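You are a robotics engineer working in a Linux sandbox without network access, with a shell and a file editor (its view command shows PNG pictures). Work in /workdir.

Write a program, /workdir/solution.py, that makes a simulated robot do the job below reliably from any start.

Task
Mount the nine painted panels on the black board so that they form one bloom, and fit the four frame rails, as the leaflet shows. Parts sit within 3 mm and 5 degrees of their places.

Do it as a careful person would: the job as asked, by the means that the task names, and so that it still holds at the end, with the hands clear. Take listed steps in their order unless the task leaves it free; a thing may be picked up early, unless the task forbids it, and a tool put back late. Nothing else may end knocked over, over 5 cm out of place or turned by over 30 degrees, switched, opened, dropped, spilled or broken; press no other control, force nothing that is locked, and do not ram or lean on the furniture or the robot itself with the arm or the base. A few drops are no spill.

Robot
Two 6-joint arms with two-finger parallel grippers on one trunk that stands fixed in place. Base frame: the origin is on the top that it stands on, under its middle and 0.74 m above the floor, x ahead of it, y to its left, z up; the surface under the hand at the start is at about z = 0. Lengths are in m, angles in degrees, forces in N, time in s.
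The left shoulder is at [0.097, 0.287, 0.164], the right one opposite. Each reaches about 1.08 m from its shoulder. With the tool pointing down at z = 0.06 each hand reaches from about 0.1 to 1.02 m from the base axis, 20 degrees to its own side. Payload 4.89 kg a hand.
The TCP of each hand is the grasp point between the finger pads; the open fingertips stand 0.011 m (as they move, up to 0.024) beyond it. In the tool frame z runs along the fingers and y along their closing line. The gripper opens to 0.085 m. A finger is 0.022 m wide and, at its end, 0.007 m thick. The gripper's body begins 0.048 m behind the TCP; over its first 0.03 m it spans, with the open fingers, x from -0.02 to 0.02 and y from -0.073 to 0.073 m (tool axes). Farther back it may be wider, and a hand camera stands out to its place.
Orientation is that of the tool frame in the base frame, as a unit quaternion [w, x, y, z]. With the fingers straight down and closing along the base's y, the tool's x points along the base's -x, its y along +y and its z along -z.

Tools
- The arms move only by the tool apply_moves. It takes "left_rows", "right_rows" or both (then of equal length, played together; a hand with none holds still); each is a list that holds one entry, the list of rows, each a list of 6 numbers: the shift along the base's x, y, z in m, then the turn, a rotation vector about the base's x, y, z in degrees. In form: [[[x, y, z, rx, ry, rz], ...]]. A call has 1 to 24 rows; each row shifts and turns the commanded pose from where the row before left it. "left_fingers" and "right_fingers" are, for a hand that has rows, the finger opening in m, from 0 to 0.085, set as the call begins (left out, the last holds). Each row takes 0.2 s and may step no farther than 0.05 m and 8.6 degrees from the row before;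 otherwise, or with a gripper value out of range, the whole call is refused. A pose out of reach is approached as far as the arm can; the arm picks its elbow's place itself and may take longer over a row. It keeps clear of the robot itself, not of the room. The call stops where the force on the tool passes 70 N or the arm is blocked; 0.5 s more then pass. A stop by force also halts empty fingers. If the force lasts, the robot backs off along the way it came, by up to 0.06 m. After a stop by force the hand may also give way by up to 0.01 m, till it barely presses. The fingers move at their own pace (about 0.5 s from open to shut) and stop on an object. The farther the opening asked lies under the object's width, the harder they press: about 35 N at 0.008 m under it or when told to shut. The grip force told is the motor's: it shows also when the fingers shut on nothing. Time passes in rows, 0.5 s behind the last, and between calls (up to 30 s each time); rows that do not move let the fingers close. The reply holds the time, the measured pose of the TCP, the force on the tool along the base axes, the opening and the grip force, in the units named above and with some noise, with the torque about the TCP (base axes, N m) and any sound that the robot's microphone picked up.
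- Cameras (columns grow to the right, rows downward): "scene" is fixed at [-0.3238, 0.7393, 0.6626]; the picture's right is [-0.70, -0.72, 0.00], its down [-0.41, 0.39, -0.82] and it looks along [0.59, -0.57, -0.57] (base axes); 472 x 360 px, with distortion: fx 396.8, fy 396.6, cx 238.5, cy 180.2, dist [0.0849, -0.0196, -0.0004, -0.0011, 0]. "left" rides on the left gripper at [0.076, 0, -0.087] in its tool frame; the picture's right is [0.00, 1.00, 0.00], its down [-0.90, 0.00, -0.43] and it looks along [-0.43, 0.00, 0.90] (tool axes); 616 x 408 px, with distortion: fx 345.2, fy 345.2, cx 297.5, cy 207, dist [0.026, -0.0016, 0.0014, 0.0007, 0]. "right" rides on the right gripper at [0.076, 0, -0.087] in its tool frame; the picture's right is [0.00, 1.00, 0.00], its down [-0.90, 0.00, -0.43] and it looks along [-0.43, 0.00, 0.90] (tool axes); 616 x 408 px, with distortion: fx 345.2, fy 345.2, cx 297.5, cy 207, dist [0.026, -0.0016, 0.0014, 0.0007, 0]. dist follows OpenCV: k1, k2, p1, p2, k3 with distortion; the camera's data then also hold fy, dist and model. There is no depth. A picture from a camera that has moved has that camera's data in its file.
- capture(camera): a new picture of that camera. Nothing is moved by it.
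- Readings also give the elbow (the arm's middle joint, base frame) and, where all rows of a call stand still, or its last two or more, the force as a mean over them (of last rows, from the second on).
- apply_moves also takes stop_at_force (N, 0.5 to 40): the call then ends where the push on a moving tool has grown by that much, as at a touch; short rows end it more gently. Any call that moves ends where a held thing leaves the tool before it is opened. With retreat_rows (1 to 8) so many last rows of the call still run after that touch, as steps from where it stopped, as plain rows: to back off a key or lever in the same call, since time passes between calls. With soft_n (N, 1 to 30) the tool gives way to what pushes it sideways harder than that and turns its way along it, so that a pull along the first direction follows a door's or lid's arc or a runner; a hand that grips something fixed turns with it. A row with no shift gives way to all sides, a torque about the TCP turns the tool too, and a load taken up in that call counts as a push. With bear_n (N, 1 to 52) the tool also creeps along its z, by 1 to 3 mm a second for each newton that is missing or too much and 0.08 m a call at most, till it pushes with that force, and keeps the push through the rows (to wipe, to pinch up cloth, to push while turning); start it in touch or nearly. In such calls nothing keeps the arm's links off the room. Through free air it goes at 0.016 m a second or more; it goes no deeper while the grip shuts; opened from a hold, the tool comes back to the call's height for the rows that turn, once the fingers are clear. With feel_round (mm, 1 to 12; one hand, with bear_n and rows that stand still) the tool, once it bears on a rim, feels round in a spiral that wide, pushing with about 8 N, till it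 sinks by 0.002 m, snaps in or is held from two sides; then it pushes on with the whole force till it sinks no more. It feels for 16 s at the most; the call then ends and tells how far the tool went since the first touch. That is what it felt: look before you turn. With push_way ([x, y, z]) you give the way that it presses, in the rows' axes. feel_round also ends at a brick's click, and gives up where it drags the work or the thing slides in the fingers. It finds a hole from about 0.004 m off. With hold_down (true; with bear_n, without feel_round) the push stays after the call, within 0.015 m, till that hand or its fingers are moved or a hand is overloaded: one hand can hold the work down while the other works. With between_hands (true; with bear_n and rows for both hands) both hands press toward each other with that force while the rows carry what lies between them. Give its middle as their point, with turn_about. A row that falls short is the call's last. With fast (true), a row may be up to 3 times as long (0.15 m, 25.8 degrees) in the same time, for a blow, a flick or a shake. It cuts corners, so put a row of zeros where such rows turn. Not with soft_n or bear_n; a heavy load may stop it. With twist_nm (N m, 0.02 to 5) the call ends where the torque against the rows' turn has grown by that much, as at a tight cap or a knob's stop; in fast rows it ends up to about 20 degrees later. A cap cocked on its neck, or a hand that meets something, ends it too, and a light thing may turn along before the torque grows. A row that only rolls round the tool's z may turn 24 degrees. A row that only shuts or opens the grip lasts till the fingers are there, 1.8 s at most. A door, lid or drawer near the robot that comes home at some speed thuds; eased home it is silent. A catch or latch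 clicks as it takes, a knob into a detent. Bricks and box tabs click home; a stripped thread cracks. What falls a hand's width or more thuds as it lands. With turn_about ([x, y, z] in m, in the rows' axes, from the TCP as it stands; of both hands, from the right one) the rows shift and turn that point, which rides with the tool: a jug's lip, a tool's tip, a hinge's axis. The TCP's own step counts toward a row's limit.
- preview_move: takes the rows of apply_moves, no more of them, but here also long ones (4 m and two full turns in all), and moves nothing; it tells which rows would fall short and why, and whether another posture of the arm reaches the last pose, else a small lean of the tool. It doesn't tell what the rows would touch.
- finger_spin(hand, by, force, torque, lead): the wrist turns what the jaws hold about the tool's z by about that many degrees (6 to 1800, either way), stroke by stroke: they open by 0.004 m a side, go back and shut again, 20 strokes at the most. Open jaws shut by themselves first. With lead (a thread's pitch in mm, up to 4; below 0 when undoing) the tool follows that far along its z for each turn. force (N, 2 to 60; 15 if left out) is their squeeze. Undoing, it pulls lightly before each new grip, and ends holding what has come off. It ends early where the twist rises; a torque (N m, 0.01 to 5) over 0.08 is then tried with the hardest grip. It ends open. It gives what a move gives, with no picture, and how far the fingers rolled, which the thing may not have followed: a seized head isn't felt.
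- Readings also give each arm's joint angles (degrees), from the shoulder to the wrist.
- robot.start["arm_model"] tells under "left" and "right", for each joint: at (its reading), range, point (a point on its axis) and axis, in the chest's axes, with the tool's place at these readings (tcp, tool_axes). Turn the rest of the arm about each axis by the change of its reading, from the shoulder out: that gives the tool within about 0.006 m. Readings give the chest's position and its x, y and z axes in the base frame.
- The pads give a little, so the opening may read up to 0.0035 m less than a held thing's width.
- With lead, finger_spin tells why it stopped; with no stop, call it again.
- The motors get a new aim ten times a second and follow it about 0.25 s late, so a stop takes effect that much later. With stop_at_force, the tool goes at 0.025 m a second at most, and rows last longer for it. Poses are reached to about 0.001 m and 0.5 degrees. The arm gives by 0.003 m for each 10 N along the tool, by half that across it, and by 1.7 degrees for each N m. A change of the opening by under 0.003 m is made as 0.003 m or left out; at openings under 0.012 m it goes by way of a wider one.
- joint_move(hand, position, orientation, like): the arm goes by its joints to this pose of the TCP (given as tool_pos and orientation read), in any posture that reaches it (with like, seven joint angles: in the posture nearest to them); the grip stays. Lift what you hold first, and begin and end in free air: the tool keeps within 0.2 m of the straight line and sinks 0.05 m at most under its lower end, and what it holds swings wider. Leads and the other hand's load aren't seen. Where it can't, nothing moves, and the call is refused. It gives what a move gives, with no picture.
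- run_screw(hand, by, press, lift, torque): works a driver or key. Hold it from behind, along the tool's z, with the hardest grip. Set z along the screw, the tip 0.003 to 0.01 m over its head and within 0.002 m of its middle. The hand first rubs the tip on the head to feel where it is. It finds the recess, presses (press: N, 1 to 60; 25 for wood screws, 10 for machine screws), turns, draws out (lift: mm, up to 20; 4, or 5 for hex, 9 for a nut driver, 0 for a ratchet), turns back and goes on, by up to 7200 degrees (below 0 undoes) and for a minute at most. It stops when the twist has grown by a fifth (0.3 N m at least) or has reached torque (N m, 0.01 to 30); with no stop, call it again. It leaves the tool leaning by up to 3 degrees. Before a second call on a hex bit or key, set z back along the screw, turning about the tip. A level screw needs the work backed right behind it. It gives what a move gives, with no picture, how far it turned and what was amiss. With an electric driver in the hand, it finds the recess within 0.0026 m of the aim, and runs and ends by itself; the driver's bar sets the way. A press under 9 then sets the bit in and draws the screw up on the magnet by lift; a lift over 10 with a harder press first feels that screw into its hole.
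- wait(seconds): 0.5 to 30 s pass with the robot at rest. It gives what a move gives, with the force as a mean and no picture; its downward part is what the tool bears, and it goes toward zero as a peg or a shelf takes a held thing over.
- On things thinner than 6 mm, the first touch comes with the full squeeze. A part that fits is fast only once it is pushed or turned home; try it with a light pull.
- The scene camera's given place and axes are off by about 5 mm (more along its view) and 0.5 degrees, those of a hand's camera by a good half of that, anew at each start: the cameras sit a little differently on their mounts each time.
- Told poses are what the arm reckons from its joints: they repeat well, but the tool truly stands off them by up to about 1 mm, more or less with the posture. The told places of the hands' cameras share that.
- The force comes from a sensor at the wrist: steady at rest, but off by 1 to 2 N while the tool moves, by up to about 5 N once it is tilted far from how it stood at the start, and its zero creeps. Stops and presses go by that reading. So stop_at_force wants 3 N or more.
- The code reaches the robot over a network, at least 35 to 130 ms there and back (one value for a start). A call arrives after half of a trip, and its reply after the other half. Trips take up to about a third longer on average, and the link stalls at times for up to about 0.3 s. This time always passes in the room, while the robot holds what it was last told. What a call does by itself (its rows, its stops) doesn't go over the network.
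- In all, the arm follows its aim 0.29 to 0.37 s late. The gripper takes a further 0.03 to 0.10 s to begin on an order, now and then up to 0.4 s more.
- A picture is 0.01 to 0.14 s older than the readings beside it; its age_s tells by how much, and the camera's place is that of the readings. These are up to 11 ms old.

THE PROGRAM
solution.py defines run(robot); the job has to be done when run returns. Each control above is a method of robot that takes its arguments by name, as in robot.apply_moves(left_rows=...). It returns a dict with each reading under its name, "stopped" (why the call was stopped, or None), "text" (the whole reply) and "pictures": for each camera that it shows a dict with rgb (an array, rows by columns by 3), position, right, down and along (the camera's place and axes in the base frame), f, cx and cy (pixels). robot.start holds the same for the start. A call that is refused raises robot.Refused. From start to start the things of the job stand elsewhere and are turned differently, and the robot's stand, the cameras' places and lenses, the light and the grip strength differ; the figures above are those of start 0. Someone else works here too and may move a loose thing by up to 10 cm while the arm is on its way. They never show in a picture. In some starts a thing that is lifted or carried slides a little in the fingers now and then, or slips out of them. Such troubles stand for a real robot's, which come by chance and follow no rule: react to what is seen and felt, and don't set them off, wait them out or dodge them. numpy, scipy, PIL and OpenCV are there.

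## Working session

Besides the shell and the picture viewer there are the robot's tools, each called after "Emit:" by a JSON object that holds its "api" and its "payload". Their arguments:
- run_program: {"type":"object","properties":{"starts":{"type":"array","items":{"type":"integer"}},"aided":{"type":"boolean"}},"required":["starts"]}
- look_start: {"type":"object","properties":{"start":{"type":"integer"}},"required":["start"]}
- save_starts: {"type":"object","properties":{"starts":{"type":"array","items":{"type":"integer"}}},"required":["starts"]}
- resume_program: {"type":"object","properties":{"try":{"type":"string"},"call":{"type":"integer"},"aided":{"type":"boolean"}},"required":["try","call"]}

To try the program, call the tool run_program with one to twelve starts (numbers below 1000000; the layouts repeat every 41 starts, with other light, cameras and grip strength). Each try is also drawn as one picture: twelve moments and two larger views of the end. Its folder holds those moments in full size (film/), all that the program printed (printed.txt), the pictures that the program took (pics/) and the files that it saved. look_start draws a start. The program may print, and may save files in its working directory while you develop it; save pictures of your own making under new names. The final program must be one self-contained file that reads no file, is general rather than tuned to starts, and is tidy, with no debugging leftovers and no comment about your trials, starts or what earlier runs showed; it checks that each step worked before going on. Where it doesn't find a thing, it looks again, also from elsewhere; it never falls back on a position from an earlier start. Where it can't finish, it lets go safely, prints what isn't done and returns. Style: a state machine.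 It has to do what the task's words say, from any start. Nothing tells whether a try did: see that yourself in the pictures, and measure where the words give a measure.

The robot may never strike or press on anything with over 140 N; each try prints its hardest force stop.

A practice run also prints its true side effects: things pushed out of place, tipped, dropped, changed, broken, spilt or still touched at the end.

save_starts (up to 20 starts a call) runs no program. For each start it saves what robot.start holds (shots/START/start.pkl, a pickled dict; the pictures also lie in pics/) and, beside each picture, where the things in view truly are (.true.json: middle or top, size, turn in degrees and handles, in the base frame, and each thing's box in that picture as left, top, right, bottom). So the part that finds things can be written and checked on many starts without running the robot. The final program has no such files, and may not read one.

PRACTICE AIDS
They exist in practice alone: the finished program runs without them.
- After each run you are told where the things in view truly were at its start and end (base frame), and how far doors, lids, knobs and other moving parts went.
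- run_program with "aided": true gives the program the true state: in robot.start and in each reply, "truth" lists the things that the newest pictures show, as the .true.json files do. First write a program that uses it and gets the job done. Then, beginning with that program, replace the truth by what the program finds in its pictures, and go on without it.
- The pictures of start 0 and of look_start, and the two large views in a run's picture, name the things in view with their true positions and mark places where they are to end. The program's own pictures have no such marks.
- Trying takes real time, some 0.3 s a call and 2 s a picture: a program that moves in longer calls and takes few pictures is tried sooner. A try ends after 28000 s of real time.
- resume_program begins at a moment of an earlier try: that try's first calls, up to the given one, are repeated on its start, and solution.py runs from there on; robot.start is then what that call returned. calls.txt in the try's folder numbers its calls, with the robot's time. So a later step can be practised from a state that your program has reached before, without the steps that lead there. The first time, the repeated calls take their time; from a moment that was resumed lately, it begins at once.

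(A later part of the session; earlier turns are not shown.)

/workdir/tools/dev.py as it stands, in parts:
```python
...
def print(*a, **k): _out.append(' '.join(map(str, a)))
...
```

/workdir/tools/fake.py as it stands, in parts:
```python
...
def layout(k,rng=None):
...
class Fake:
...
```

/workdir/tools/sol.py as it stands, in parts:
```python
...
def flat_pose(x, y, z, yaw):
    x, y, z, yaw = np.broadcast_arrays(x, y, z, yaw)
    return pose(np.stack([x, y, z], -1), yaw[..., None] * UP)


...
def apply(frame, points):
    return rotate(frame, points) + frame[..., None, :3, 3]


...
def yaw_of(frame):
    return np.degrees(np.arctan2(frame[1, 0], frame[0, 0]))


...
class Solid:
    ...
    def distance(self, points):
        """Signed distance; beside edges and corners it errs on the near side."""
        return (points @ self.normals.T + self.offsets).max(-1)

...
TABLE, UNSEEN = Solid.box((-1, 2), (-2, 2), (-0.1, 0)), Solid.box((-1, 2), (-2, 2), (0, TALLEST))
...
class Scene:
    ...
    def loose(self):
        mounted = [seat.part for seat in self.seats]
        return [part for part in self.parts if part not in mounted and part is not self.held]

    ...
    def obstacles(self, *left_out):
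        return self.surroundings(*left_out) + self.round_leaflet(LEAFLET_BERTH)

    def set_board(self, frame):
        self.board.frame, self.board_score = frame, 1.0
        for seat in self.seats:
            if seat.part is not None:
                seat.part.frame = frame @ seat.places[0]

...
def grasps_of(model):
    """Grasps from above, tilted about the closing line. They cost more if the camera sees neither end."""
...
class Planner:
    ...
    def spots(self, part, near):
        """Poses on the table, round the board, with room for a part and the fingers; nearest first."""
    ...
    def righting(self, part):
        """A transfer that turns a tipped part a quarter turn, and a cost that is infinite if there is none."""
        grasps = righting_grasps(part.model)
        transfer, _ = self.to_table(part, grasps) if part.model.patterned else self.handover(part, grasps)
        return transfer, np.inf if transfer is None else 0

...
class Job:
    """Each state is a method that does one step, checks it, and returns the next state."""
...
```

```bash
cd /workdir/tools; cat > x.py <<'E'
from fake import *
import fake
def setup(k,seed,kind='r'):
    rng=np.random.default_rng(seed); TT=layout(k); R=Fake(k); J=Job(R); R.job=J; S=J.scene
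    for m,f in TT:
        for t in [S.board,S.leaflet,S.clock]+S.parts:
            if t.model.name==m.name and t.frame is None: t.frame=f.copy(); t.missing=False; break
    for a in J.hands.arms: a.board=S.board.frame
    seats=[s for s in S.seats if s.model.patterned==(kind=='p')]
    for s,p in zip(S.seats[:9],S.parts): s.part=p
    S.set_board(S.board.frame)
    seat=seats[rng.integers(len(seats))]; part=next(p for p in S.loose() if p.model is seat.model)
    g=seat.model.tipped[rng.integers(len(seat.model.tipped))]; f0=part.frame
    while True:
        f=flat_pose(f0[0,3]+rng.normal(0,.04),f0[1,3]+rng.normal(0,.04),g.half[2],yaw_of(f0)+rng.normal(0,25))
        if min(s.distance(apply(f,g.edge_points)).min() for s in S.obstacles(part) if s is not TABLE)>.006: break
    part.model,part.frame=g,f
    return J,part,seat
for k in (1,33):
    J,part,seat=setup(k,k); P=J.planner
    picks,costs=P.picks(part,grasps_of(part.model)); print(k,[(a.name[0],round(g.tool[0,3],3),round(c,1)) for (a,g),c in costs.items()][:50:3])
    sp=list(itertools.islice(P.spots(part,np.array([.35,0,0])),200)); print(len(sp),[(round(f[0,3],2),round(f[1,3],2),round(yaw_of(f))) for f in sp[:200:8]])
    r=J.hands.route; n=[0,0]
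    def rt(*a):
        x=r(*a); n[x is None]+=1; return x
    J.hands.route=rt
    print(P.righting(part),n)
E
python3 x.py | cut -c1-900
```

```text
1 [('l', np.float64(0.055), np.float64(13.8)), ('l', np.float64(-0.077), np.float64(14.5)), ('l', np.float64(0.052), np.float64(14.8)), ('l', np.float64(-0.063), np.float64(4.2)), ('l', np.float64(0.077), np.float64(3.4)), ('l', np.float64(0.074), np.float64(3.5)), ('l', np.float64(-0.052), np.float64(3.6)), ('l', np.float64(-0.063), np.float64(5.0)), ('r', np.float64(-0.044), np.float64(13.4)), ('r', np.float64(-0.066), np.float64(14.2)), ('r', np.float64(-0.047), np.float64(3.0)), ('r', np.float64(-0.055), np.float64(3.6)), ('r', np.float64(-0.036), np.float64(2.9)), ('r', np.float64(-0.01), np.float64(3.0)), ('r', np.float64(0.063), np.float64(3.2)), ('r', np.float64(-0.063), np.float64(4.2))]
200 [(np.float64(0.5), np.float64(0.1), 0), (np.float64(0.14), np.float64(0.19), 60), (np.float64(0.14), np.float64(0.22), -150), (np.float64(0.26), np.float64(0.61), 0), (np.float64(0.2), np.float64(0.61), 180), (np.float64(0.35), np.float64(0.64), -150), (np.float64(0.32), np.float64(0.64), -150), (np.float64(0.26), np.float64(0.64), 0), (np.float64(0.2), np.float64(0.64), 0), (np.float64(0.17), np.float64(0.64), 60), (np.float64(0.35), np.float64(0.67), 30), (np.float64(0.38), np.float64(0.67), -150), (np.float64(0.32), np.float64(0.67), -150), (np.float64(0.29), np.float64(0.67), 150), (np.float64(0.14), np.float64(0.64), -150), (np.float64(0.26), np.float64(0.67), 150), (np.float64(0.23), np.float64(0.67), 180), (np.float64(0.2), np.float64(0.67), 60), (np.float64(0.17), np.float64(0.67), 30), (np.float64(0.17), np.float64(0.67), -60), (np.float64(0.35), np.float64(0.7), 180), (np.f
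(None, inf) [0, 0]
33 [('l', np.float64(0.01), np.float64(6.2)), ('l', np.float64(0.028), np.float64(6.7)), ('l', np.float64(0.01), np.float64(7.0)), ('l', np.float64(0.029), np.float64(7.5)), ('l', np.float64(0.013), np.float64(8.0)), ('l', np.float64(0.023), np.float64(8.2)), ('l', np.float64(0.034), np.float64(8.5)), ('l', np.float64(0.016), np.float64(8.8)), ('r', np.float64(0.01), np.float64(4.5)), ('r', np.float64(0.032), np.float64(5.2)), ('r', np.float64(0.013), np.float64(5.5)), ('r', np.float64(-0.012), np.float64(5.8)), ('r', np.float64(0.034), np.float64(6.0)), ('r', np.float64(-0.009), np.float64(6.2)), ('r', np.float64(-0.041), np.float64(6.4)), ('r', np.float64(-0.011), np.float64(6.6))]
200 [(np.float64(0.47), np.float64(0.17), 90), (np.float64(0.17), np.float64(0.65), -120), (np.float64(0.35), np.float64(0.71), 180), (np.float64(0.14), np.float64(0.68), -90), (np.float64(0.23), np.float64(0.71), -150), (np.float64(0.17), np.float64(0.71), 30), (np.float64(0.35), np.float64(0.74), -150), (np.float64(0.14), np.float64(0.71), -90), (np.float64(0.29), np.float64(0.74), 180), (np.float64(0.23), np.float64(0.74), 180), (np.float64(0.17), np.float64(0.74), 0), (np.float64(0.14), np.float64(0.74), 0), (np.float64(0.14), np.float64(0.74), -90), (np.float64(0.32), np.float64(0.77), 30), (np.float64(0.38), np.float64(0.77), -30), (np.float64(0.41), np.float64(0.77), -150), (np.float64(0.26), np.float64(0.77), -30), (np.float64(0.23), np.float64(0.77), -120), (np.float64(0.2), np.float64(0.77), -120), (np.float64(0.17), np.float64(0.77), -150), (np.float64(0.14), np.float64(0.77),
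(Transfer(arm=<sol.Arm object at 0x7f00c6ccead0>, part=Thing(model=Model(name='long rail', solids=[Solid(corners=array([[-0.096,  0.011, -0.009],
       [-0.096, -0.011, -0.009],
       [-0.096,  0.011,  0.009],
       [-0.096, -0.011,  0.009],
       [ 0.096,  0.011, -0.009],
       [ 0.096, -0.011, -0.009],
       [ 0.096,  0.011,  0.009],
       [ 0.096, -0.011,  0.009]]), normals=array([[-1.,  0.,  0.],
       [ 0.,  0., -1.],
       [ 0.,  1.,  0.],
       [ 0., -1.,  0.],
       [ 0.,  0.,  1.],
       [ 1.,  0.,  0.]]), offsets=array([-0.096, -0.009, -0.011, -0.011, -0.009, -0.096])), Solid(corners=array([[-0.114, -0.011, -0.009],
       [-0.114,  0.   , -0.009],
       [-0.114, -0.011,  0.009],
       [-0.114,  0.   ,  0.009],
       [ 0.114, -0.011, -0.009],
       [ 0.114,  0.   , -0.009],
       [ 0.114, -0.011,  0.009],
       [ 0.114,  0.   ,  0.009]]), normals=array([[-1.,  0.,  0.],
       [ 0.,  0., -1.],
       [ 0.,  1.,  0.],
       [ 0., -1.,  0.],
       [ 0.,  0.,  1.],
       [ 1.,  0.,  0.]]), offsets=array([-0.114, -0.009, -0.   , -0.011, -0.009, -0.114]))], edge_points=array([[-0.092,  0.011, -0.009],
       [-0.086,  0.011, -0.009],
       [-0.08 ,  0.011, -0.009],
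       [-0.074,  0.011, -0.009],
       [-0.068,  0.011, -0.009],
       [-0.062,  0.011, -0.009],
       [-0.056,  0.011, -0.009],
       [-0.05 ,  0.011, -0.009],
       [-0.044,  0.011, -0.009],
       [-0.038,  0.011, -0.009],
       [-0.032,  0.011, -0.009],
       [-0.027,  0.011, -0.009],
       [-0.021,  0.011, -0.009],
       [-0.015,  0.011, -0.009],
       [-0.009,  0.011, -0.009],
       [-0.003,  0.011, -0.009],
       [ 0.003,  0.011, -0.009],
       [ 0.009,  0.011, -0.009],
       [ 0.015,  0.011, -0.009],
       [ 0.021,  0.011, -0.009],
       [ 0.027,  0.011, -0.009],
       [ 0.032,  0.011, -0.009],
       [ 0.038,  0.011, -0.009],
       [ 0.044,  0.011, -0.009],
       [ 0.05 ,  0.011, -0.009],
       [ 0.056,  0.011, -0.009],
       [ 0.062,  0.011, -0.009],
       [ 0.068,  0.011, -0.009],
       [ 0.074,  0.011, -0.009],
       [ 0.08 ,  0.011, -0.009],
       [ 0.086,  0.011, -0.009],
       [ 0.092,  0.011, -0.009],
       [-0.092, -0.011, -0.009],
       [-0.086, -0.011, -0.009],
       [-0.08 , -0.011, -0.009],
       [-0.074, -0.011, -0.009],
       [-0.068, -0.011, -0.009],
       [-0.062, -0.011, -0.009],
       [-0.056, -0.011, -0.009],
       [-0.05 , -0.011, -0.009],
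       [-0.044, -0.011, -0.009],
       [-0.038, -0.011, -0.009],
       [-0.032, -0.011, -0.009],
       [-0.027, -0.011, -0.009],
       [-0.021, -0.011, -0.009],
       [-0.015, -0.011, -0.009],
       [-0.009, -0.011, -0.009],
       [-0.003, -0.011, -0.009],
       [ 0.003, -0.011, -0.009],
       [ 0.009, -0.011, -0.009],
       [ 0.015, -0.011, -0.009],
       [ 0.021, -0.011, -0.009],
       [ 0.027, -0.011, -0.009],
       [ 0.032, -0.011, -0.009],
       [ 0.038, -0.011, -0.009],
       [ 0.044, -0.011, -0.009],
       [ 0.05 , -0.011, -0.009],
       [ 0.056, -0.011, -0.009],
       [ 0.062, -0.011, -0.009],
       [ 0.068, -0.011, -0.009],
       [ 0.074, -0.011, -0.009],
       [ 0.08 , -0.011, -0.009],
       [ 0.086, -0.011, -0.009],
       [ 0.092, -0.011, -0.009],
       [-0.092,  0.011,  0.009],
       [-0.086,  0.011,  0.009],
       [-0.08 ,  0.011,  0.009],
       [-0.074,  0.011,  0.009],
       [-0.068,  0.011,  0.009],
       [-0.062,  0.011,  0.009],
       [-0.056,  0.011,  0.009],
       [-0.05 ,  0.011,  0.009],
       [-0.044,  0.011,  0.009],
       [-0.038,  0.011,  0.009],
       [-0.032,  0.011,  0.009],
       [-0.027,  0.011,  0.009],
       [-0.021,  0.011,  0.009],
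       [-0.015,  0.011,  0.009],
       [-0.009,  0.011,  0.009],
       [-0.003,  0.011,  0.009],
       [ 0.003,  0.011,  0.009],
       [ 0.009,  0.011,  0.009],
       [ 0.015,  0.011,  0.009],
       [ 0.021,  0.011,  0.009],
       [ 0.027,  0.011,  0.009],
       [ 0.032,  0.011,  0.009],
       [ 0.038,  0.011,  0.009],
       [ 0.044,  0.011,  0.009],
       [ 0.05 ,  0.011,  0.009],
       [ 0.056,  0.011,  0.009],
       [ 0.062,  0.011,  0.009],
       [ 0.068,  0.011,  0.009],
       [ 0.074,  0.011,  0.009],
       [ 0.08 ,  0.011,  0.009],
       [ 0.086,  0.011,  0.009],
       [ 0.092,  0.011,  0.009],
       [-0.092, -0.011,  0.009],
       [-0.086, -0.011,  0.009],
       [-0.08 , -0.011,  0.009],
       [-0.074, -0.011,  0.009],
       [-0.068, -0.011,  0.009],
       [-0.062, -0.011,  0.009],
       [-0.056, -0.011,  0.009],
       [-0.05 , -0.011,  0.009],
       [-0.044, -0.011,  0.009],
       [-0.038, -0.011,  0.009],
       [-0.032, -0.011,  0.009],
       [-0.027, -0.011,  0.009],
       [-0.021, -0.011,  0.009],
       [-0.015, -0.011,  0.009],
       [-0.009, -0.011,  0.009],
       [-0.003, -0.011,  0.009],
       [ 0.003, -0.011,  0.009],
       [ 0.009, -0.011,  0.009],
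       [ 0.015, -0.011,  0.009],
       [ 0.021, -0.011,  0.009],
       [ 0.027, -0.011,  0.009],
       [ 0.032, -0.011,  0.009],
       [ 0.038, -0.011,  0.009],
       [ 0.044, -0.011,  0.009],
       [ 0.05 , -0.011,  0.009],
       [ 0.056, -0.011,  0.009],
       [ 0.062, -0.011,  0.009],
       [ 0.068, -0.011,  0.009],
       [ 0.074, -0.011,  0.009],
       [ 0.08 , -0.011,  0.009],
       [ 0.086, -0.011,  0.009],
       [ 0.092, -0.011,  0.009],
       [-0.096,  0.009, -0.009],
       [-0.096,  0.007, -0.009],
       [-0.096,  0.005, -0.009],
       [-0.096,  0.003, -0.009],
       [-0.096,  0.001, -0.009],
       [-0.096,  0.011, -0.007],
       [-0.096,  0.011, -0.005],
       [-0.096,  0.011, -0.003],
       [-0.096,  0.011, -0.001],
       [-0.096,  0.011,  0.001],
       [-0.096,  0.011,  0.003],
       [-0.096,  0.011,  0.005],
       [-0.096,  0.011,  0.007],
       [-0.096,  0.009,  0.009],
       [-0.096,  0.007,  0.009],
       [-0.096,  0.005,  0.009],
       [-0.096,  0.003,  0.009],
       [-0.096,  0.001,  0.009],
       [ 0.096,  0.009, -0.009],
       [ 0.096,  0.007, -0.009],
       [ 0.096,  0.005, -0.009],
       [ 0.096,  0.003, -0.009],
       [ 0.096,  0.001, -0.009],
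       [ 0.096,  0.011, -0.007],
       [ 0.096,  0.011, -0.005],
       [ 0.096,  0.011, -0.003],
       [ 0.096,  0.011, -0.001],
       [ 0.096,  0.011,  0.001],
       [ 0.096,  0.011,  0.003],
       [ 0.096,  0.011,  0.005],
       [ 0.096,  0.011,  0.007],
       [ 0.096,  0.009,  0.009],
       [ 0.096,  0.007,  0.009],
       [ 0.096,  0.005,  0.009],
       [ 0.096,  0.003,  0.009],
       [ 0.096,  0.001,  0.009],
       [-0.114, -0.009, -0.009],
       [-0.114, -0.007, -0.009],
       [-0.114, -0.004, -0.009],
       [-0.114, -0.002, -0.009],
       [-0.114, -0.011, -0.007],
       [-0.114, -0.011, -0.005],
       [-0.114, -0.011, -0.003],
       [-0.114, -0.011, -0.001],
       [-0.114, -0.011,  0.001],
       [-0.114, -0.011,  0.003],
       [-0.114, -0.011,  0.005],
       [-0.114, -0.011,  0.007],
       [-0.112, -0.011, -0.009],
       [-0.11 , -0.011, -0.009],
       [-0.108, -0.011, -0.009],
       [-0.106, -0.011, -0.009],
       [-0.104, -0.011, -0.009],
       [-0.102, -0.011, -0.009],
       [-0.1  , -0.011, -0.009],
       [-0.098, -0.011, -0.009],
       [-0.096, -0.011, -0.009],
       [ 0.096, -0.011, -0.009],
       [ 0.098, -0.011, -0.009],
       [ 0.1  , -0.011, -0.009],
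       [ 0.102, -0.011, -0.009],
       [ 0.104, -0.011, -0.009],
       [ 0.106, -0.011, -0.009],
       [ 0.108, -0.011, -0.009],
       [ 0.11 , -0.011, -0.009],
       [ 0.112, -0.011, -0.009],
       [-0.114,  0.   , -0.007],
       [-0.114,  0.   , -0.005],
       [-0.114,  0.   , -0.003],
       [-0.114,  0.   , -0.001],
       [-0.114,  0.   ,  0.001],
       [-0.114,  0.   ,  0.003],
       [-0.114,  0.   ,  0.005],
       [-0.114,  0.   ,  0.007],
       [-0.112,  0.   , -0.009],
       [-0.11 ,  0.   , -0.009],
       [-0.108,  0.   , -0.009],
       [-0.106,  0.   , -0.009],
       [-0.104,  0.   , -0.009],
       [-0.102,  0.   , -0.009],
       [-0.1  ,  0.   , -0.009],
       [-0.098,  0.   , -0.009],
       [-0.096,  0.   , -0.009],
       [ 0.096,  0.   , -0.009],
       [ 0.098,  0.   , -0.009],
       [ 0.1  ,  0.   , -0.009],
       [ 0.102,  0.   , -0.009],
       [ 0.104,  0.   , -0.009],
       [ 0.106,  0.   , -0.009],
       [ 0.108,  0.   , -0.009],
       [ 0.11 ,  0.   , -0.009],
       [ 0.112,  0.   , -0.009],
       [-0.114, -0.009,  0.009],
       [-0.114, -0.007,  0.009],
       [-0.114, -0.004,  0.009],
       [-0.114, -0.002,  0.009],
       [-0.112, -0.011,  0.009],
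       [-0.11 , -0.011,  0.009],
       [-0.108, -0.011,  0.009],
       [-0.106, -0.011,  0.009],
       [-0.104, -0.011,  0.009],
       [-0.102, -0.011,  0.009],
       [-0.1  , -0.011,  0.009],
       [-0.098, -0.011,  0.009],
       [-0.096, -0.011,  0.009],
       [ 0.096, -0.011,  0.009],
       [ 0.098, -0.011,  0.009],
       [ 0.1  , -0.011,  0.009],
       [ 0.102, -0.011,  0.009],
       [ 0.104, -0.011,  0.009],
       [ 0.106, -0.011,  0.009],
       [ 0.108, -0.011,  0.009],
       [ 0.11 , -0.011,  0.009],
       [ 0.112, -0.011,  0.009],
       [-0.112,  0.   ,  0.009],
       [-0.11 ,  0.   ,  0.009],
       [-0.108,  0.   ,  0.009],
       [-0.106,  0.   ,  0.009],
       [-0.104,  0.   ,  0.009],
       [-0.102,  0.   ,  0.009],
       [-0.1  ,  0.   ,  0.009],
       [-0.098,  0.   ,  0.009],
       [-0.096,  0.   ,  0.009],
       [ 0.096,  0.   ,  0.009],
       [ 0.098,  0.   ,  0.009],
       [ 0.1  ,  0.   ,  0.009],
       [ 0.102,  0.   ,  0.009],
       [ 0.104,  0.   ,  0.009],
       [ 0.106,  0.   ,  0.009],
       [ 0.108,  0.   ,  0.009],
       [ 0.11 ,  0.   ,  0.009],
       [ 0.112,  0.   ,  0.009],
       [ 0.114, -0.009, -0.009],
       [ 0.114, -0.007, -0.009],
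       [ 0.114, -0.004, -0.009],
       [ 0.114, -0.002, -0.009],
       [ 0.114, -0.011, -0.007],
       [ 0.114, -0.011, -0.005],
       [ 0.114, -0.011, -0.003],
       [ 0.114, -0.011, -0.001],
       [ 0.114, -0.011,  0.001],
       [ 0.114, -0.011,  0.003],
       [ 0.114, -0.011,  0.005],
       [ 0.114, -0.011,  0.007],
       [ 0.114,  0.   , -0.007],
       [ 0.114,  0.   , -0.005],
       [ 0.114,  0.   , -0.003],
       [ 0.114,  0.   , -0.001],
       [ 0.114,  0.   ,  0.001],
       [ 0.114,  0.   ,  0.003],
       [ 0.114,  0.   ,  0.005],
       [ 0.114,  0.   ,  0.007],
       [ 0.114, -0.009,  0.009],
       [ 0.114, -0.007,  0.009],
       [ 0.114, -0.004,  0.009],
       [ 0.114, -0.002,  0.009]]), edge_ways=array([[ 1.,  0.,  0.],
       [ 1.,  0.,  0.],
       [ 1.,  0.,  0.],
       [ 1.,  0.,  0.],
       [ 1.,  0.,  0.],
       [ 1.,  0.,  0.],
       [ 1.,  0.,  0.],
       [ 1.,  0.,  0.],
       [ 1.,  0.,  0.],
       [ 1.,  0.,  0.],
       [ 1.,  0.,  0.],
       [ 1.,  0.,  0.],
       [ 1.,  0.,  0.],
       [ 1.,  0.,  0.],
       [ 1.,  0.,  0.],
       [ 1.,  0.,  0.],
       [ 1.,  0.,  0.],
       [ 1.,  0.,  0.],
       [ 1.,  0.,  0.],
       [ 1.,  0.,  0.],
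       [ 1.,  0.,  0.],
       [ 1.,  0.,  0.],
       [ 1.,  0.,  0.],
       [ 1.,  0.,  0.],
       [ 1.,  0.,  0.],
       [ 1.,  0.,  0.],
       [ 1.,  0.,  0.],
       [ 1.,  0.,  0.],
       [ 1.,  0.,  0.],
       [ 1.,  0.,  0.],
       [ 1.,  0.,  0.],
       [ 1.,  0.,  0.],
       [ 1.,  0.,  0.],
       [ 1.,  0.,  0.],
       [ 1.,  0.,  0.],
       [ 1.,  0.,  0.],
       [ 1.,  0.,  0.],
       [ 1.,  0.,  0.],
       [ 1.,  0.,  0.],
       [ 1.,  0.,  0.],
       [ 1.,  0.,  0.],
       [ 1.,  0.,  0.],
       [ 1.,  0.,  0.],
       [ 1.,  0.,  0.],
       [ 1.,  0.,  0.],
       [ 1.,  0.,  0.],
       [ 1.,  0.,  0.],
       [ 1.,  0.,  0.],
       [ 1.,  0.,  0.],
       [ 1.,  0.,  0.],
       [ 1.,  0.,  0.],
       [ 1.,  0.,  0.],
       [ 1.,  0.,  0.],
       [ 1.,  0.,  0.],
< truncated lines 367-8531 >
...      [ 0.036, -0.005,  0.011],
       [ 0.044,  0.005,  0.011],
       [ 0.044,  0.   ,  0.011],
       [ 0.044, -0.005,  0.011],
       [ 0.052,  0.005,  0.011],
       [ 0.052,  0.   ,  0.011],
       [ 0.052, -0.005,  0.011],
       [ 0.06 ,  0.005,  0.011],
       [ 0.06 ,  0.   ,  0.011],
       [ 0.06 , -0.005,  0.011],
       [ 0.068,  0.005,  0.011],
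       [ 0.068,  0.   ,  0.011],
       [ 0.068, -0.005,  0.011],
       [ 0.076,  0.005,  0.011],
       [ 0.076,  0.   ,  0.011],
       [ 0.076, -0.005,  0.011],
       [ 0.084,  0.005,  0.011],
       [ 0.084,  0.   ,  0.011],
       [ 0.084, -0.005,  0.011],
       [ 0.092,  0.005,  0.011],
       [ 0.092,  0.   ,  0.011],
       [ 0.092, -0.005,  0.011],
       [-0.111,  0.006,  0.   ],
       [-0.111, -0.006,  0.   ],
       [-0.1  ,  0.006,  0.   ],
       [-0.1  , -0.006,  0.   ],
       [ 0.111,  0.006,  0.   ],
       [ 0.111, -0.006,  0.   ],
       [ 0.1  ,  0.006,  0.   ],
       [ 0.1  , -0.006,  0.   ]]), skin_normals=array([[0., 0., 1.],
       [0., 0., 1.],
       [0., 0., 1.],
       [0., 0., 1.],
       [0., 0., 1.],
       [0., 0., 1.],
       [0., 0., 1.],
       [0., 0., 1.],
       [0., 0., 1.],
       [0., 0., 1.],
       [0., 0., 1.],
       [0., 0., 1.],
       [0., 0., 1.],
       [0., 0., 1.],
       [0., 0., 1.],
       [0., 0., 1.],
       [0., 0., 1.],
       [0., 0., 1.],
       [0., 0., 1.],
       [0., 0., 1.],
       [0., 0., 1.],
       [0., 0., 1.],
       [0., 0., 1.],
       [0., 0., 1.],
       [0., 0., 1.],
       [0., 0., 1.],
       [0., 0., 1.],
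       [0., 0., 1.],
       [0., 0., 1.],
       [0., 0., 1.],
       [0., 0., 1.],
       [0., 0., 1.],
       [0., 0., 1.],
       [0., 0., 1.],
       [0., 0., 1.],
       [0., 0., 1.],
       [0., 0., 1.],
       [0., 0., 1.],
       [0., 0., 1.],
       [0., 0., 1.],
       [0., 0., 1.],
       [0., 0., 1.],
       [0., 0., 1.],
       [0., 0., 1.],
       [0., 0., 1.],
       [0., 0., 1.],
       [0., 0., 1.],
       [0., 0., 1.],
       [0., 0., 1.],
       [0., 0., 1.],
       [0., 0., 1.],
       [0., 0., 1.],
       [0., 0., 1.],
       [0., 0., 1.],
       [0., 0., 1.],
       [0., 0., 1.],
       [0., 0., 1.],
       [0., 0., 1.],
       [0., 0., 1.],
       [0., 0., 1.],
       [0., 0., 1.],
       [0., 0., 1.],
       [0., 0., 1.],
       [0., 0., 1.],
       [0., 0., 1.],
       [0., 0., 1.],
       [0., 0., 1.],
       [0., 0., 1.],
       [0., 0., 1.],
       [0., 0., 1.],
       [0., 0., 1.],
       [0., 0., 1.],
       [0., 0., 1.],
       [0., 0., 1.],
       [0., 0., 1.],
       [0., 0., 1.],
       [0., 0., 1.],
       [0., 0., 1.],
       [0., 0., 1.],
       [0., 0., 1.]]), skin_colours=array([[[19.853,  1.221,  2.371],
        [19.853,  1.221,  2.371],
        [19.853,  1.221,  2.371],
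        [19.853,  1.221,  2.371],
        [19.853,  1.221,  2.371],
        [19.853,  1.221,  2.371],
        [19.853,  1.221,  2.371],
        [19.853,  1.221,  2.371],
        [19.853,  1.221,  2.371],
        [19.853,  1.221,  2.371],
        [19.853,  1.221,  2.371],
        [19.853,  1.221,  2.371],
        [19.853,  1.221,  2.371],
        [19.853,  1.221,  2.371],
        [19.853,  1.221,  2.371],
        [19.853,  1.221,  2.371],
        [19.853,  1.221,  2.371],
        [19.853,  1.221,  2.371],
        [19.853,  1.221,  2.371],
        [19.853,  1.221,  2.371],
        [19.853,  1.221,  2.371],
        [19.853,  1.221,  2.371],
        [19.853,  1.221,  2.371],
        [19.853,  1.221,  2.371],
        [19.853,  1.221,  2.371],
        [19.853,  1.221,  2.371],
        [19.853,  1.221,  2.371],
        [19.853,  1.221,  2.371],
        [19.853,  1.221,  2.371],
        [19.853,  1.221,  2.371],
        [19.853,  1.221,  2.371],
        [19.853,  1.221,  2.371],
        [19.853,  1.221,  2.371],
        [19.853,  1.221,  2.371],
        [19.853,  1.221,  2.371],
        [19.853,  1.221,  2.371],
        [19.853,  1.221,  2.371],
        [19.853,  1.221,  2.371],
        [19.853,  1.221,  2.371],
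        [19.853,  1.221,  2.371],
        [19.853,  1.221,  2.371],
        [19.853,  1.221,  2.371],
        [19.853,  1.221,  2.371],
        [19.853,  1.221,  2.371],
        [19.853,  1.221,  2.371],
        [19.853,  1.221,  2.371],
        [19.853,  1.221,  2.371],
        [19.853,  1.221,  2.371],
        [19.853,  1.221,  2.371],
        [19.853,  1.221,  2.371],
        [19.853,  1.221,  2.371],
        [19.853,  1.221,  2.371],
        [19.853,  1.221,  2.371],
        [19.853,  1.221,  2.371],
        [19.853,  1.221,  2.371],
        [19.853,  1.221,  2.371],
        [19.853,  1.221,  2.371],
        [19.853,  1.221,  2.371],
        [19.853,  1.221,  2.371],
        [19.853,  1.221,  2.371],
        [19.853,  1.221,  2.371],
        [19.853,  1.221,  2.371],
        [19.853,  1.221,  2.371],
        [19.853,  1.221,  2.371],
        [19.853,  1.221,  2.371],
        [19.853,  1.221,  2.371],
        [19.853,  1.221,  2.371],
        [19.853,  1.221,  2.371],
        [19.853,  1.221,  2.371],
        [19.853,  1.221,  2.371],
        [19.853,  1.221,  2.371],
        [19.853,  1.221,  2.371],
        [19.853,  1.221,  2.371],
        [19.853,  1.221,  2.371],
        [19.853,  1.221,  2.371],
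        [19.853,  1.221,  2.371],
        [19.853,  1.221,  2.371],
        [19.853,  1.221,  2.371],
        [19.853,  1.221,  2.371],
        [19.853,  1.221,  2.371]],

       [[19.853,  1.221,  2.371],
        [19.853,  1.221,  2.371],
        [19.853,  1.221,  2.371],
        [19.853,  1.221,  2.371],
        [19.853,  1.221,  2.371],
        [19.853,  1.221,  2.371],
        [19.853,  1.221,  2.371],
        [19.853,  1.221,  2.371],
        [19.853,  1.221,  2.371],
        [19.853,  1.221,  2.371],
        [19.853,  1.221,  2.371],
        [19.853,  1.221,  2.371],
        [19.853,  1.221,  2.371],
        [19.853,  1.221,  2.371],
        [19.853,  1.221,  2.371],
        [19.853,  1.221,  2.371],
        [19.853,  1.221,  2.371],
        [19.853,  1.221,  2.371],
        [19.853,  1.221,  2.371],
        [19.853,  1.221,  2.371],
        [19.853,  1.221,  2.371],
        [19.853,  1.221,  2.371],
        [19.853,  1.221,  2.371],
        [19.853,  1.221,  2.371],
        [19.853,  1.221,  2.371],
        [19.853,  1.221,  2.371],
        [19.853,  1.221,  2.371],
        [19.853,  1.221,  2.371],
        [19.853,  1.221,  2.371],
        [19.853,  1.221,  2.371],
        [19.853,  1.221,  2.371],
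        [19.853,  1.221,  2.371],
        [19.853,  1.221,  2.371],
        [19.853,  1.221,  2.371],
        [19.853,  1.221,  2.371],
        [19.853,  1.221,  2.371],
        [19.853,  1.221,  2.371],
        [19.853,  1.221,  2.371],
        [19.853,  1.221,  2.371],
        [19.853,  1.221,  2.371],
        [19.853,  1.221,  2.371],
        [19.853,  1.221,  2.371],
        [19.853,  1.221,  2.371],
        [19.853,  1.221,  2.371],
        [19.853,  1.221,  2.371],
        [19.853,  1.221,  2.371],
        [19.853,  1.221,  2.371],
        [19.853,  1.221,  2.371],
        [19.853,  1.221,  2.371],
        [19.853,  1.221,  2.371],
        [19.853,  1.221,  2.371],
        [19.853,  1.221,  2.371],
        [19.853,  1.221,  2.371],
        [19.853,  1.221,  2.371],
        [19.853,  1.221,  2.371],
        [19.853,  1.221,  2.371],
        [19.853,  1.221,  2.371],
        [19.853,  1.221,  2.371],
        [19.853,  1.221,  2.371],
        [19.853,  1.221,  2.371],
        [19.853,  1.221,  2.371],
        [19.853,  1.221,  2.371],
        [19.853,  1.221,  2.371],
        [19.853,  1.221,  2.371],
        [19.853,  1.221,  2.371],
        [19.853,  1.221,  2.371],
        [19.853,  1.221,  2.371],
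        [19.853,  1.221,  2.371],
        [19.853,  1.221,  2.371],
        [19.853,  1.221,  2.371],
        [19.853,  1.221,  2.371],
        [19.853,  1.221,  2.371],
        [19.853,  1.221,  2.371],
        [19.853,  1.221,  2.371],
        [19.853,  1.221,  2.371],
        [19.853,  1.221,  2.371],
        [19.853,  1.221,  2.371],
        [19.853,  1.221,  2.371],
        [19.853,  1.221,  2.371],
        [19.853,  1.221,  2.371]],

       [[19.853,  1.221,  2.371],
        [19.853,  1.221,  2.371],
        [19.853,  1.221,  2.371],
        [19.853,  1.221,  2.371],
        [19.853,  1.221,  2.371],
        [19.853,  1.221,  2.371],
        [19.853,  1.221,  2.371],
        [19.853,  1.221,  2.371],
        [19.853,  1.221,  2.371],
        [19.853,  1.221,  2.371],
        [19.853,  1.221,  2.371],
        [19.853,  1.221,  2.371],
        [19.853,  1.221,  2.371],
        [19.853,  1.221,  2.371],
        [19.853,  1.221,  2.371],
        [19.853,  1.221,  2.371],
        [19.853,  1.221,  2.371],
        [19.853,  1.221,  2.371],
        [19.853,  1.221,  2.371],
        [19.853,  1.221,  2.371],
        [19.853,  1.221,  2.371],
        [19.853,  1.221,  2.371],
        [19.853,  1.221,  2.371],
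        [19.853,  1.221,  2.371],
        [19.853,  1.221,  2.371],
        [19.853,  1.221,  2.371],
        [19.853,  1.221,  2.371],
        [19.853,  1.221,  2.371],
        [19.853,  1.221,  2.371],
        [19.853,  1.221,  2.371],
        [19.853,  1.221,  2.371],
        [19.853,  1.221,  2.371],
        [19.853,  1.221,  2.371],
        [19.853,  1.221,  2.371],
        [19.853,  1.221,  2.371],
        [19.853,  1.221,  2.371],
        [19.853,  1.221,  2.371],
        [19.853,  1.221,  2.371],
        [19.853,  1.221,  2.371],
        [19.853,  1.221,  2.371],
        [19.853,  1.221,  2.371],
        [19.853,  1.221,  2.371],
        [19.853,  1.221,  2.371],
        [19.853,  1.221,  2.371],
        [19.853,  1.221,  2.371],
        [19.853,  1.221,  2.371],
        [19.853,  1.221,  2.371],
        [19.853,  1.221,  2.371],
        [19.853,  1.221,  2.371],
        [19.853,  1.221,  2.371],
        [19.853,  1.221,  2.371],
        [19.853,  1.221,  2.371],
        [19.853,  1.221,  2.371],
        [19.853,  1.221,  2.371],
        [19.853,  1.221,  2.371],
        [19.853,  1.221,  2.371],
        [19.853,  1.221,  2.371],
        [19.853,  1.221,  2.371],
        [19.853,  1.221,  2.371],
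        [19.853,  1.221,  2.371],
        [19.853,  1.221,  2.371],
        [19.853,  1.221,  2.371],
        [19.853,  1.221,  2.371],
        [19.853,  1.221,  2.371],
        [19.853,  1.221,  2.371],
        [19.853,  1.221,  2.371],
        [19.853,  1.221,  2.371],
        [19.853,  1.221,  2.371],
        [19.853,  1.221,  2.371],
        [19.853,  1.221,  2.371],
        [19.853,  1.221,  2.371],
        [19.853,  1.221,  2.371],
        [19.853,  1.221,  2.371],
        [19.853,  1.221,  2.371],
        [19.853,  1.221,  2.371],
        [19.853,  1.221,  2.371],
        [19.853,  1.221,  2.371],
        [19.853,  1.221,  2.371],
        [19.853,  1.221,  2.371],
        [19.853,  1.221,  2.371]],

       [[19.853,  1.221,  2.371],
        [19.853,  1.221,  2.371],
        [19.853,  1.221,  2.371],
        [19.853,  1.221,  2.371],
        [19.853,  1.221,  2.371],
        [19.853,  1.221,  2.371],
        [19.853,  1.221,  2.371],
        [19.853,  1.221,  2.371],
        [19.853,  1.221,  2.371],
        [19.853,  1.221,  2.371],
        [19.853,  1.221,  2.371],
        [19.853,  1.221,  2.371],
        [19.853,  1.221,  2.371],
        [19.853,  1.221,  2.371],
        [19.853,  1.221,  2.371],
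        [19.853,  1.221,  2.371],
        [19.853,  1.221,  2.371],
        [19.853,  1.221,  2.371],
        [19.853,  1.221,  2.371],
        [19.853,  1.221,  2.371],
        [19.853,  1.221,  2.371],
        [19.853,  1.221,  2.371],
        [19.853,  1.221,  2.371],
        [19.853,  1.221,  2.371],
        [19.853,  1.221,  2.371],
        [19.853,  1.221,  2.371],
        [19.853,  1.221,  2.371],
        [19.853,  1.221,  2.371],
        [19.853,  1.221,  2.371],
        [19.853,  1.221,  2.371],
        [19.853,  1.221,  2.371],
        [19.853,  1.221,  2.371],
        [19.853,  1.221,  2.371],
        [19.853,  1.221,  2.371],
        [19.853,  1.221,  2.371],
        [19.853,  1.221,  2.371],
        [19.853,  1.221,  2.371],
        [19.853,  1.221,  2.371],
        [19.853,  1.221,  2.371],
        [19.853,  1.221,  2.371],
        [19.853,  1.221,  2.371],
        [19.853,  1.221,  2.371],
        [19.853,  1.221,  2.371],
        [19.853,  1.221,  2.371],
        [19.853,  1.221,  2.371],
        [19.853,  1.221,  2.371],
        [19.853,  1.221,  2.371],
        [19.853,  1.221,  2.371],
        [19.853,  1.221,  2.371],
        [19.853,  1.221,  2.371],
        [19.853,  1.221,  2.371],
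        [19.853,  1.221,  2.371],
        [19.853,  1.221,  2.371],
        [19.853,  1.221,  2.371],
        [19.853,  1.221,  2.371],
        [19.853,  1.221,  2.371],
        [19.853,  1.221,  2.371],
        [19.853,  1.221,  2.371],
        [19.853,  1.221,  2.371],
        [19.853,  1.221,  2.371],
        [19.853,  1.221,  2.371],
        [19.853,  1.221,  2.371],
        [19.853,  1.221,  2.371],
        [19.853,  1.221,  2.371],
        [19.853,  1.221,  2.371],
        [19.853,  1.221,  2.371],
        [19.853,  1.221,  2.371],
        [19.853,  1.221,  2.371],
        [19.853,  1.221,  2.371],
        [19.853,  1.221,  2.371],
        [19.853,  1.221,  2.371],
        [19.853,  1.221,  2.371],
        [19.853,  1.221,  2.371],
        [19.853,  1.221,  2.371],
        [19.853,  1.221,  2.371],
        [19.853,  1.221,  2.371],
        [19.853,  1.221,  2.371],
        [19.853,  1.221,  2.371],
        [19.853,  1.221,  2.371],
        [19.853,  1.221,  2.371]]], dtype=float32), half=array([0.114, 0.009, 0.011]), crease_weight=0.6, patterned=False, mottle=1.0, turn_range=180.0, turn_step=3.0, tipped=[], upright=..., turn=array([[ 1.,  0.,  0.,  0.],
       [ 0., -1., -0.,  0.],
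       [ 0.,  0., -1.,  0.],
       [ 0.,  0.,  0.,  1.]]))], upright=None, turn=array([[1., 0., 0., 0.],
       [0., 1., 0., 0.],
       [0., 0., 1., 0.],
       [0., 0., 0., 1.]])), turn=array([[ 1.,  0.,  0.,  0.],
       [ 0.,  0., -1.,  0.],
       [ 0.,  1.,  0.,  0.],
       [ 0.,  0.,  0.,  1.]])), frame=array([[ 0.992, -0.128,  0.   ,  0.209],
       [ 0.128,  0.992,  0.   ,  0.305],
       [ 0.   ,  0.   ,  1.   ,  0.009],
       [ 0.   ,  0.   ,  0.   ,  1.   ]]), missing=False, detail=0.0, tumbled=False, evidence={}), grasp=Grasp(tool=array([[ 1.   , -0.   , -0.   ,  0.044],
       [ 0.   ,  0.   ,  1.   , -0.021],
       [-0.   , -1.   ,  0.   , -0.   ],
       [ 0.   ,  0.   ,  0.   ,  1.   ]]), width=np.float64(0.018), cost=np.float64(1.3508771929824561), roll=array([[ 1.   ,  0.   ,  0.   ,  0.   ],
       [ 0.   ,  0.   ,  1.   ,  0.   ],
       [ 0.   , -1.   ,  0.   ,  0.002],
       [ 0.   ,  0.   ,  0.   ,  1.   ]])), pick=None, goal=array([[ 0.   , -0.   , -1.   ,  0.47 ],
       [ 1.   ,  0.   ,  0.   ,  0.17 ],
       [ 0.   , -1.   ,  0.   ,  0.011],
       [ 0.   ,  0.   ,  0.   ,  1.   ]]), seat=None, release=0.0, then=None)), 0) [1, 0]
```

```bash
cd /workdir && ls runs | tail -3 && wc -l src/*.py && cat tools/build.py && cat tools/drop.py
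```

```text
043_start744
044_start700
045_start700
   153 src/a_geometry.py
   210 src/b_models.py
   377 src/c_vision.py
   183 src/d_arm.py
   352 src/e_scene.py
   260 src/f_motion.py
   375 src/g_grasps.py
   478 src/h_job.py
  2388 total
import glob,sys,os,base64,textwrap
def source():
    s=''.join(open(f).read() for f in sorted(glob.glob('/workdir/src/*.py')))
    b=base64.b64encode(open('/workdir/v/bloom.webp','rb').read()).decode() if os.path.exists('/workdir/v/bloom.webp') else ''
    return s.replace('@BLOOM@','\n'.join(textwrap.wrap(b,116)))
if __name__=='__main__':
    s=source(); open('/workdir/tools/sol.py','w').write(s)
    if 'dev' in sys.argv: s+=open('/workdir/tools/dev.py').read()
    if 'drop' in sys.argv: s+=open('/workdir/tools/drop.py').read()
    if 'lib' not in sys.argv: open('/workdir/solution.py','w').write(s)

# ================= dev scenario: let parts fall on purpose, tilted, so that they tumble
_dropped = []
_carry = Job.carry
def carry(s):
    T = s.transfer; arm, part = T.arm, T.part
    rng = np.random.default_rng(int(abs(s.robot.start['left_tool_pos'][0]) * 1e5) + len(_dropped))
    if part in _dropped or T.seat is None or (part.model.patterned and (sum(p.model.patterned for p in _dropped) >= 3 or s.seat.rank < _RANK)):
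        return _carry(s)
    _dropped.append(part)
    for _ in range(30):
        over = rng.random() < OVER_BOARD
        here = s.scene.board.frame[:3, 3] + [*rng.uniform(-0.09, 0.09, 2), 0] if over else arm.pose[:3, 3] + [*rng.uniform(-0.04, 0.04, 2), 0]
        axis = arm.pose[:3, 1] if part.model.patterned else (arm.pose @ s.grip)[:3, 0]
        tool = pose(turn=axis * rng.choice([-1, 1]) * rng.uniform(*ANGLES)) @ arm.pose
        tool[:3, 3] = [here[0], here[1], rng.uniform(*HEIGHTS)]
        if arm.room(tool[None])[0] > 0.01 and arm.clearance(tool[None], s.scene.obstacles(), 0.085, s.load())[0] > 0.005 and s.hands.go(arm, tool, load=s.load()):
            s.hands.set_fingers(arm, 0.085)
            print('   DROPPED', part.model.name, 'over board' if over else '')
            raise Setback('dropped')
    return _carry(s)
Job.carry = carry
OVER_BOARD, ANGLES, HEIGHTS, _RANK = 0.0, (15, 45), (0.06, 0.09), 9
```

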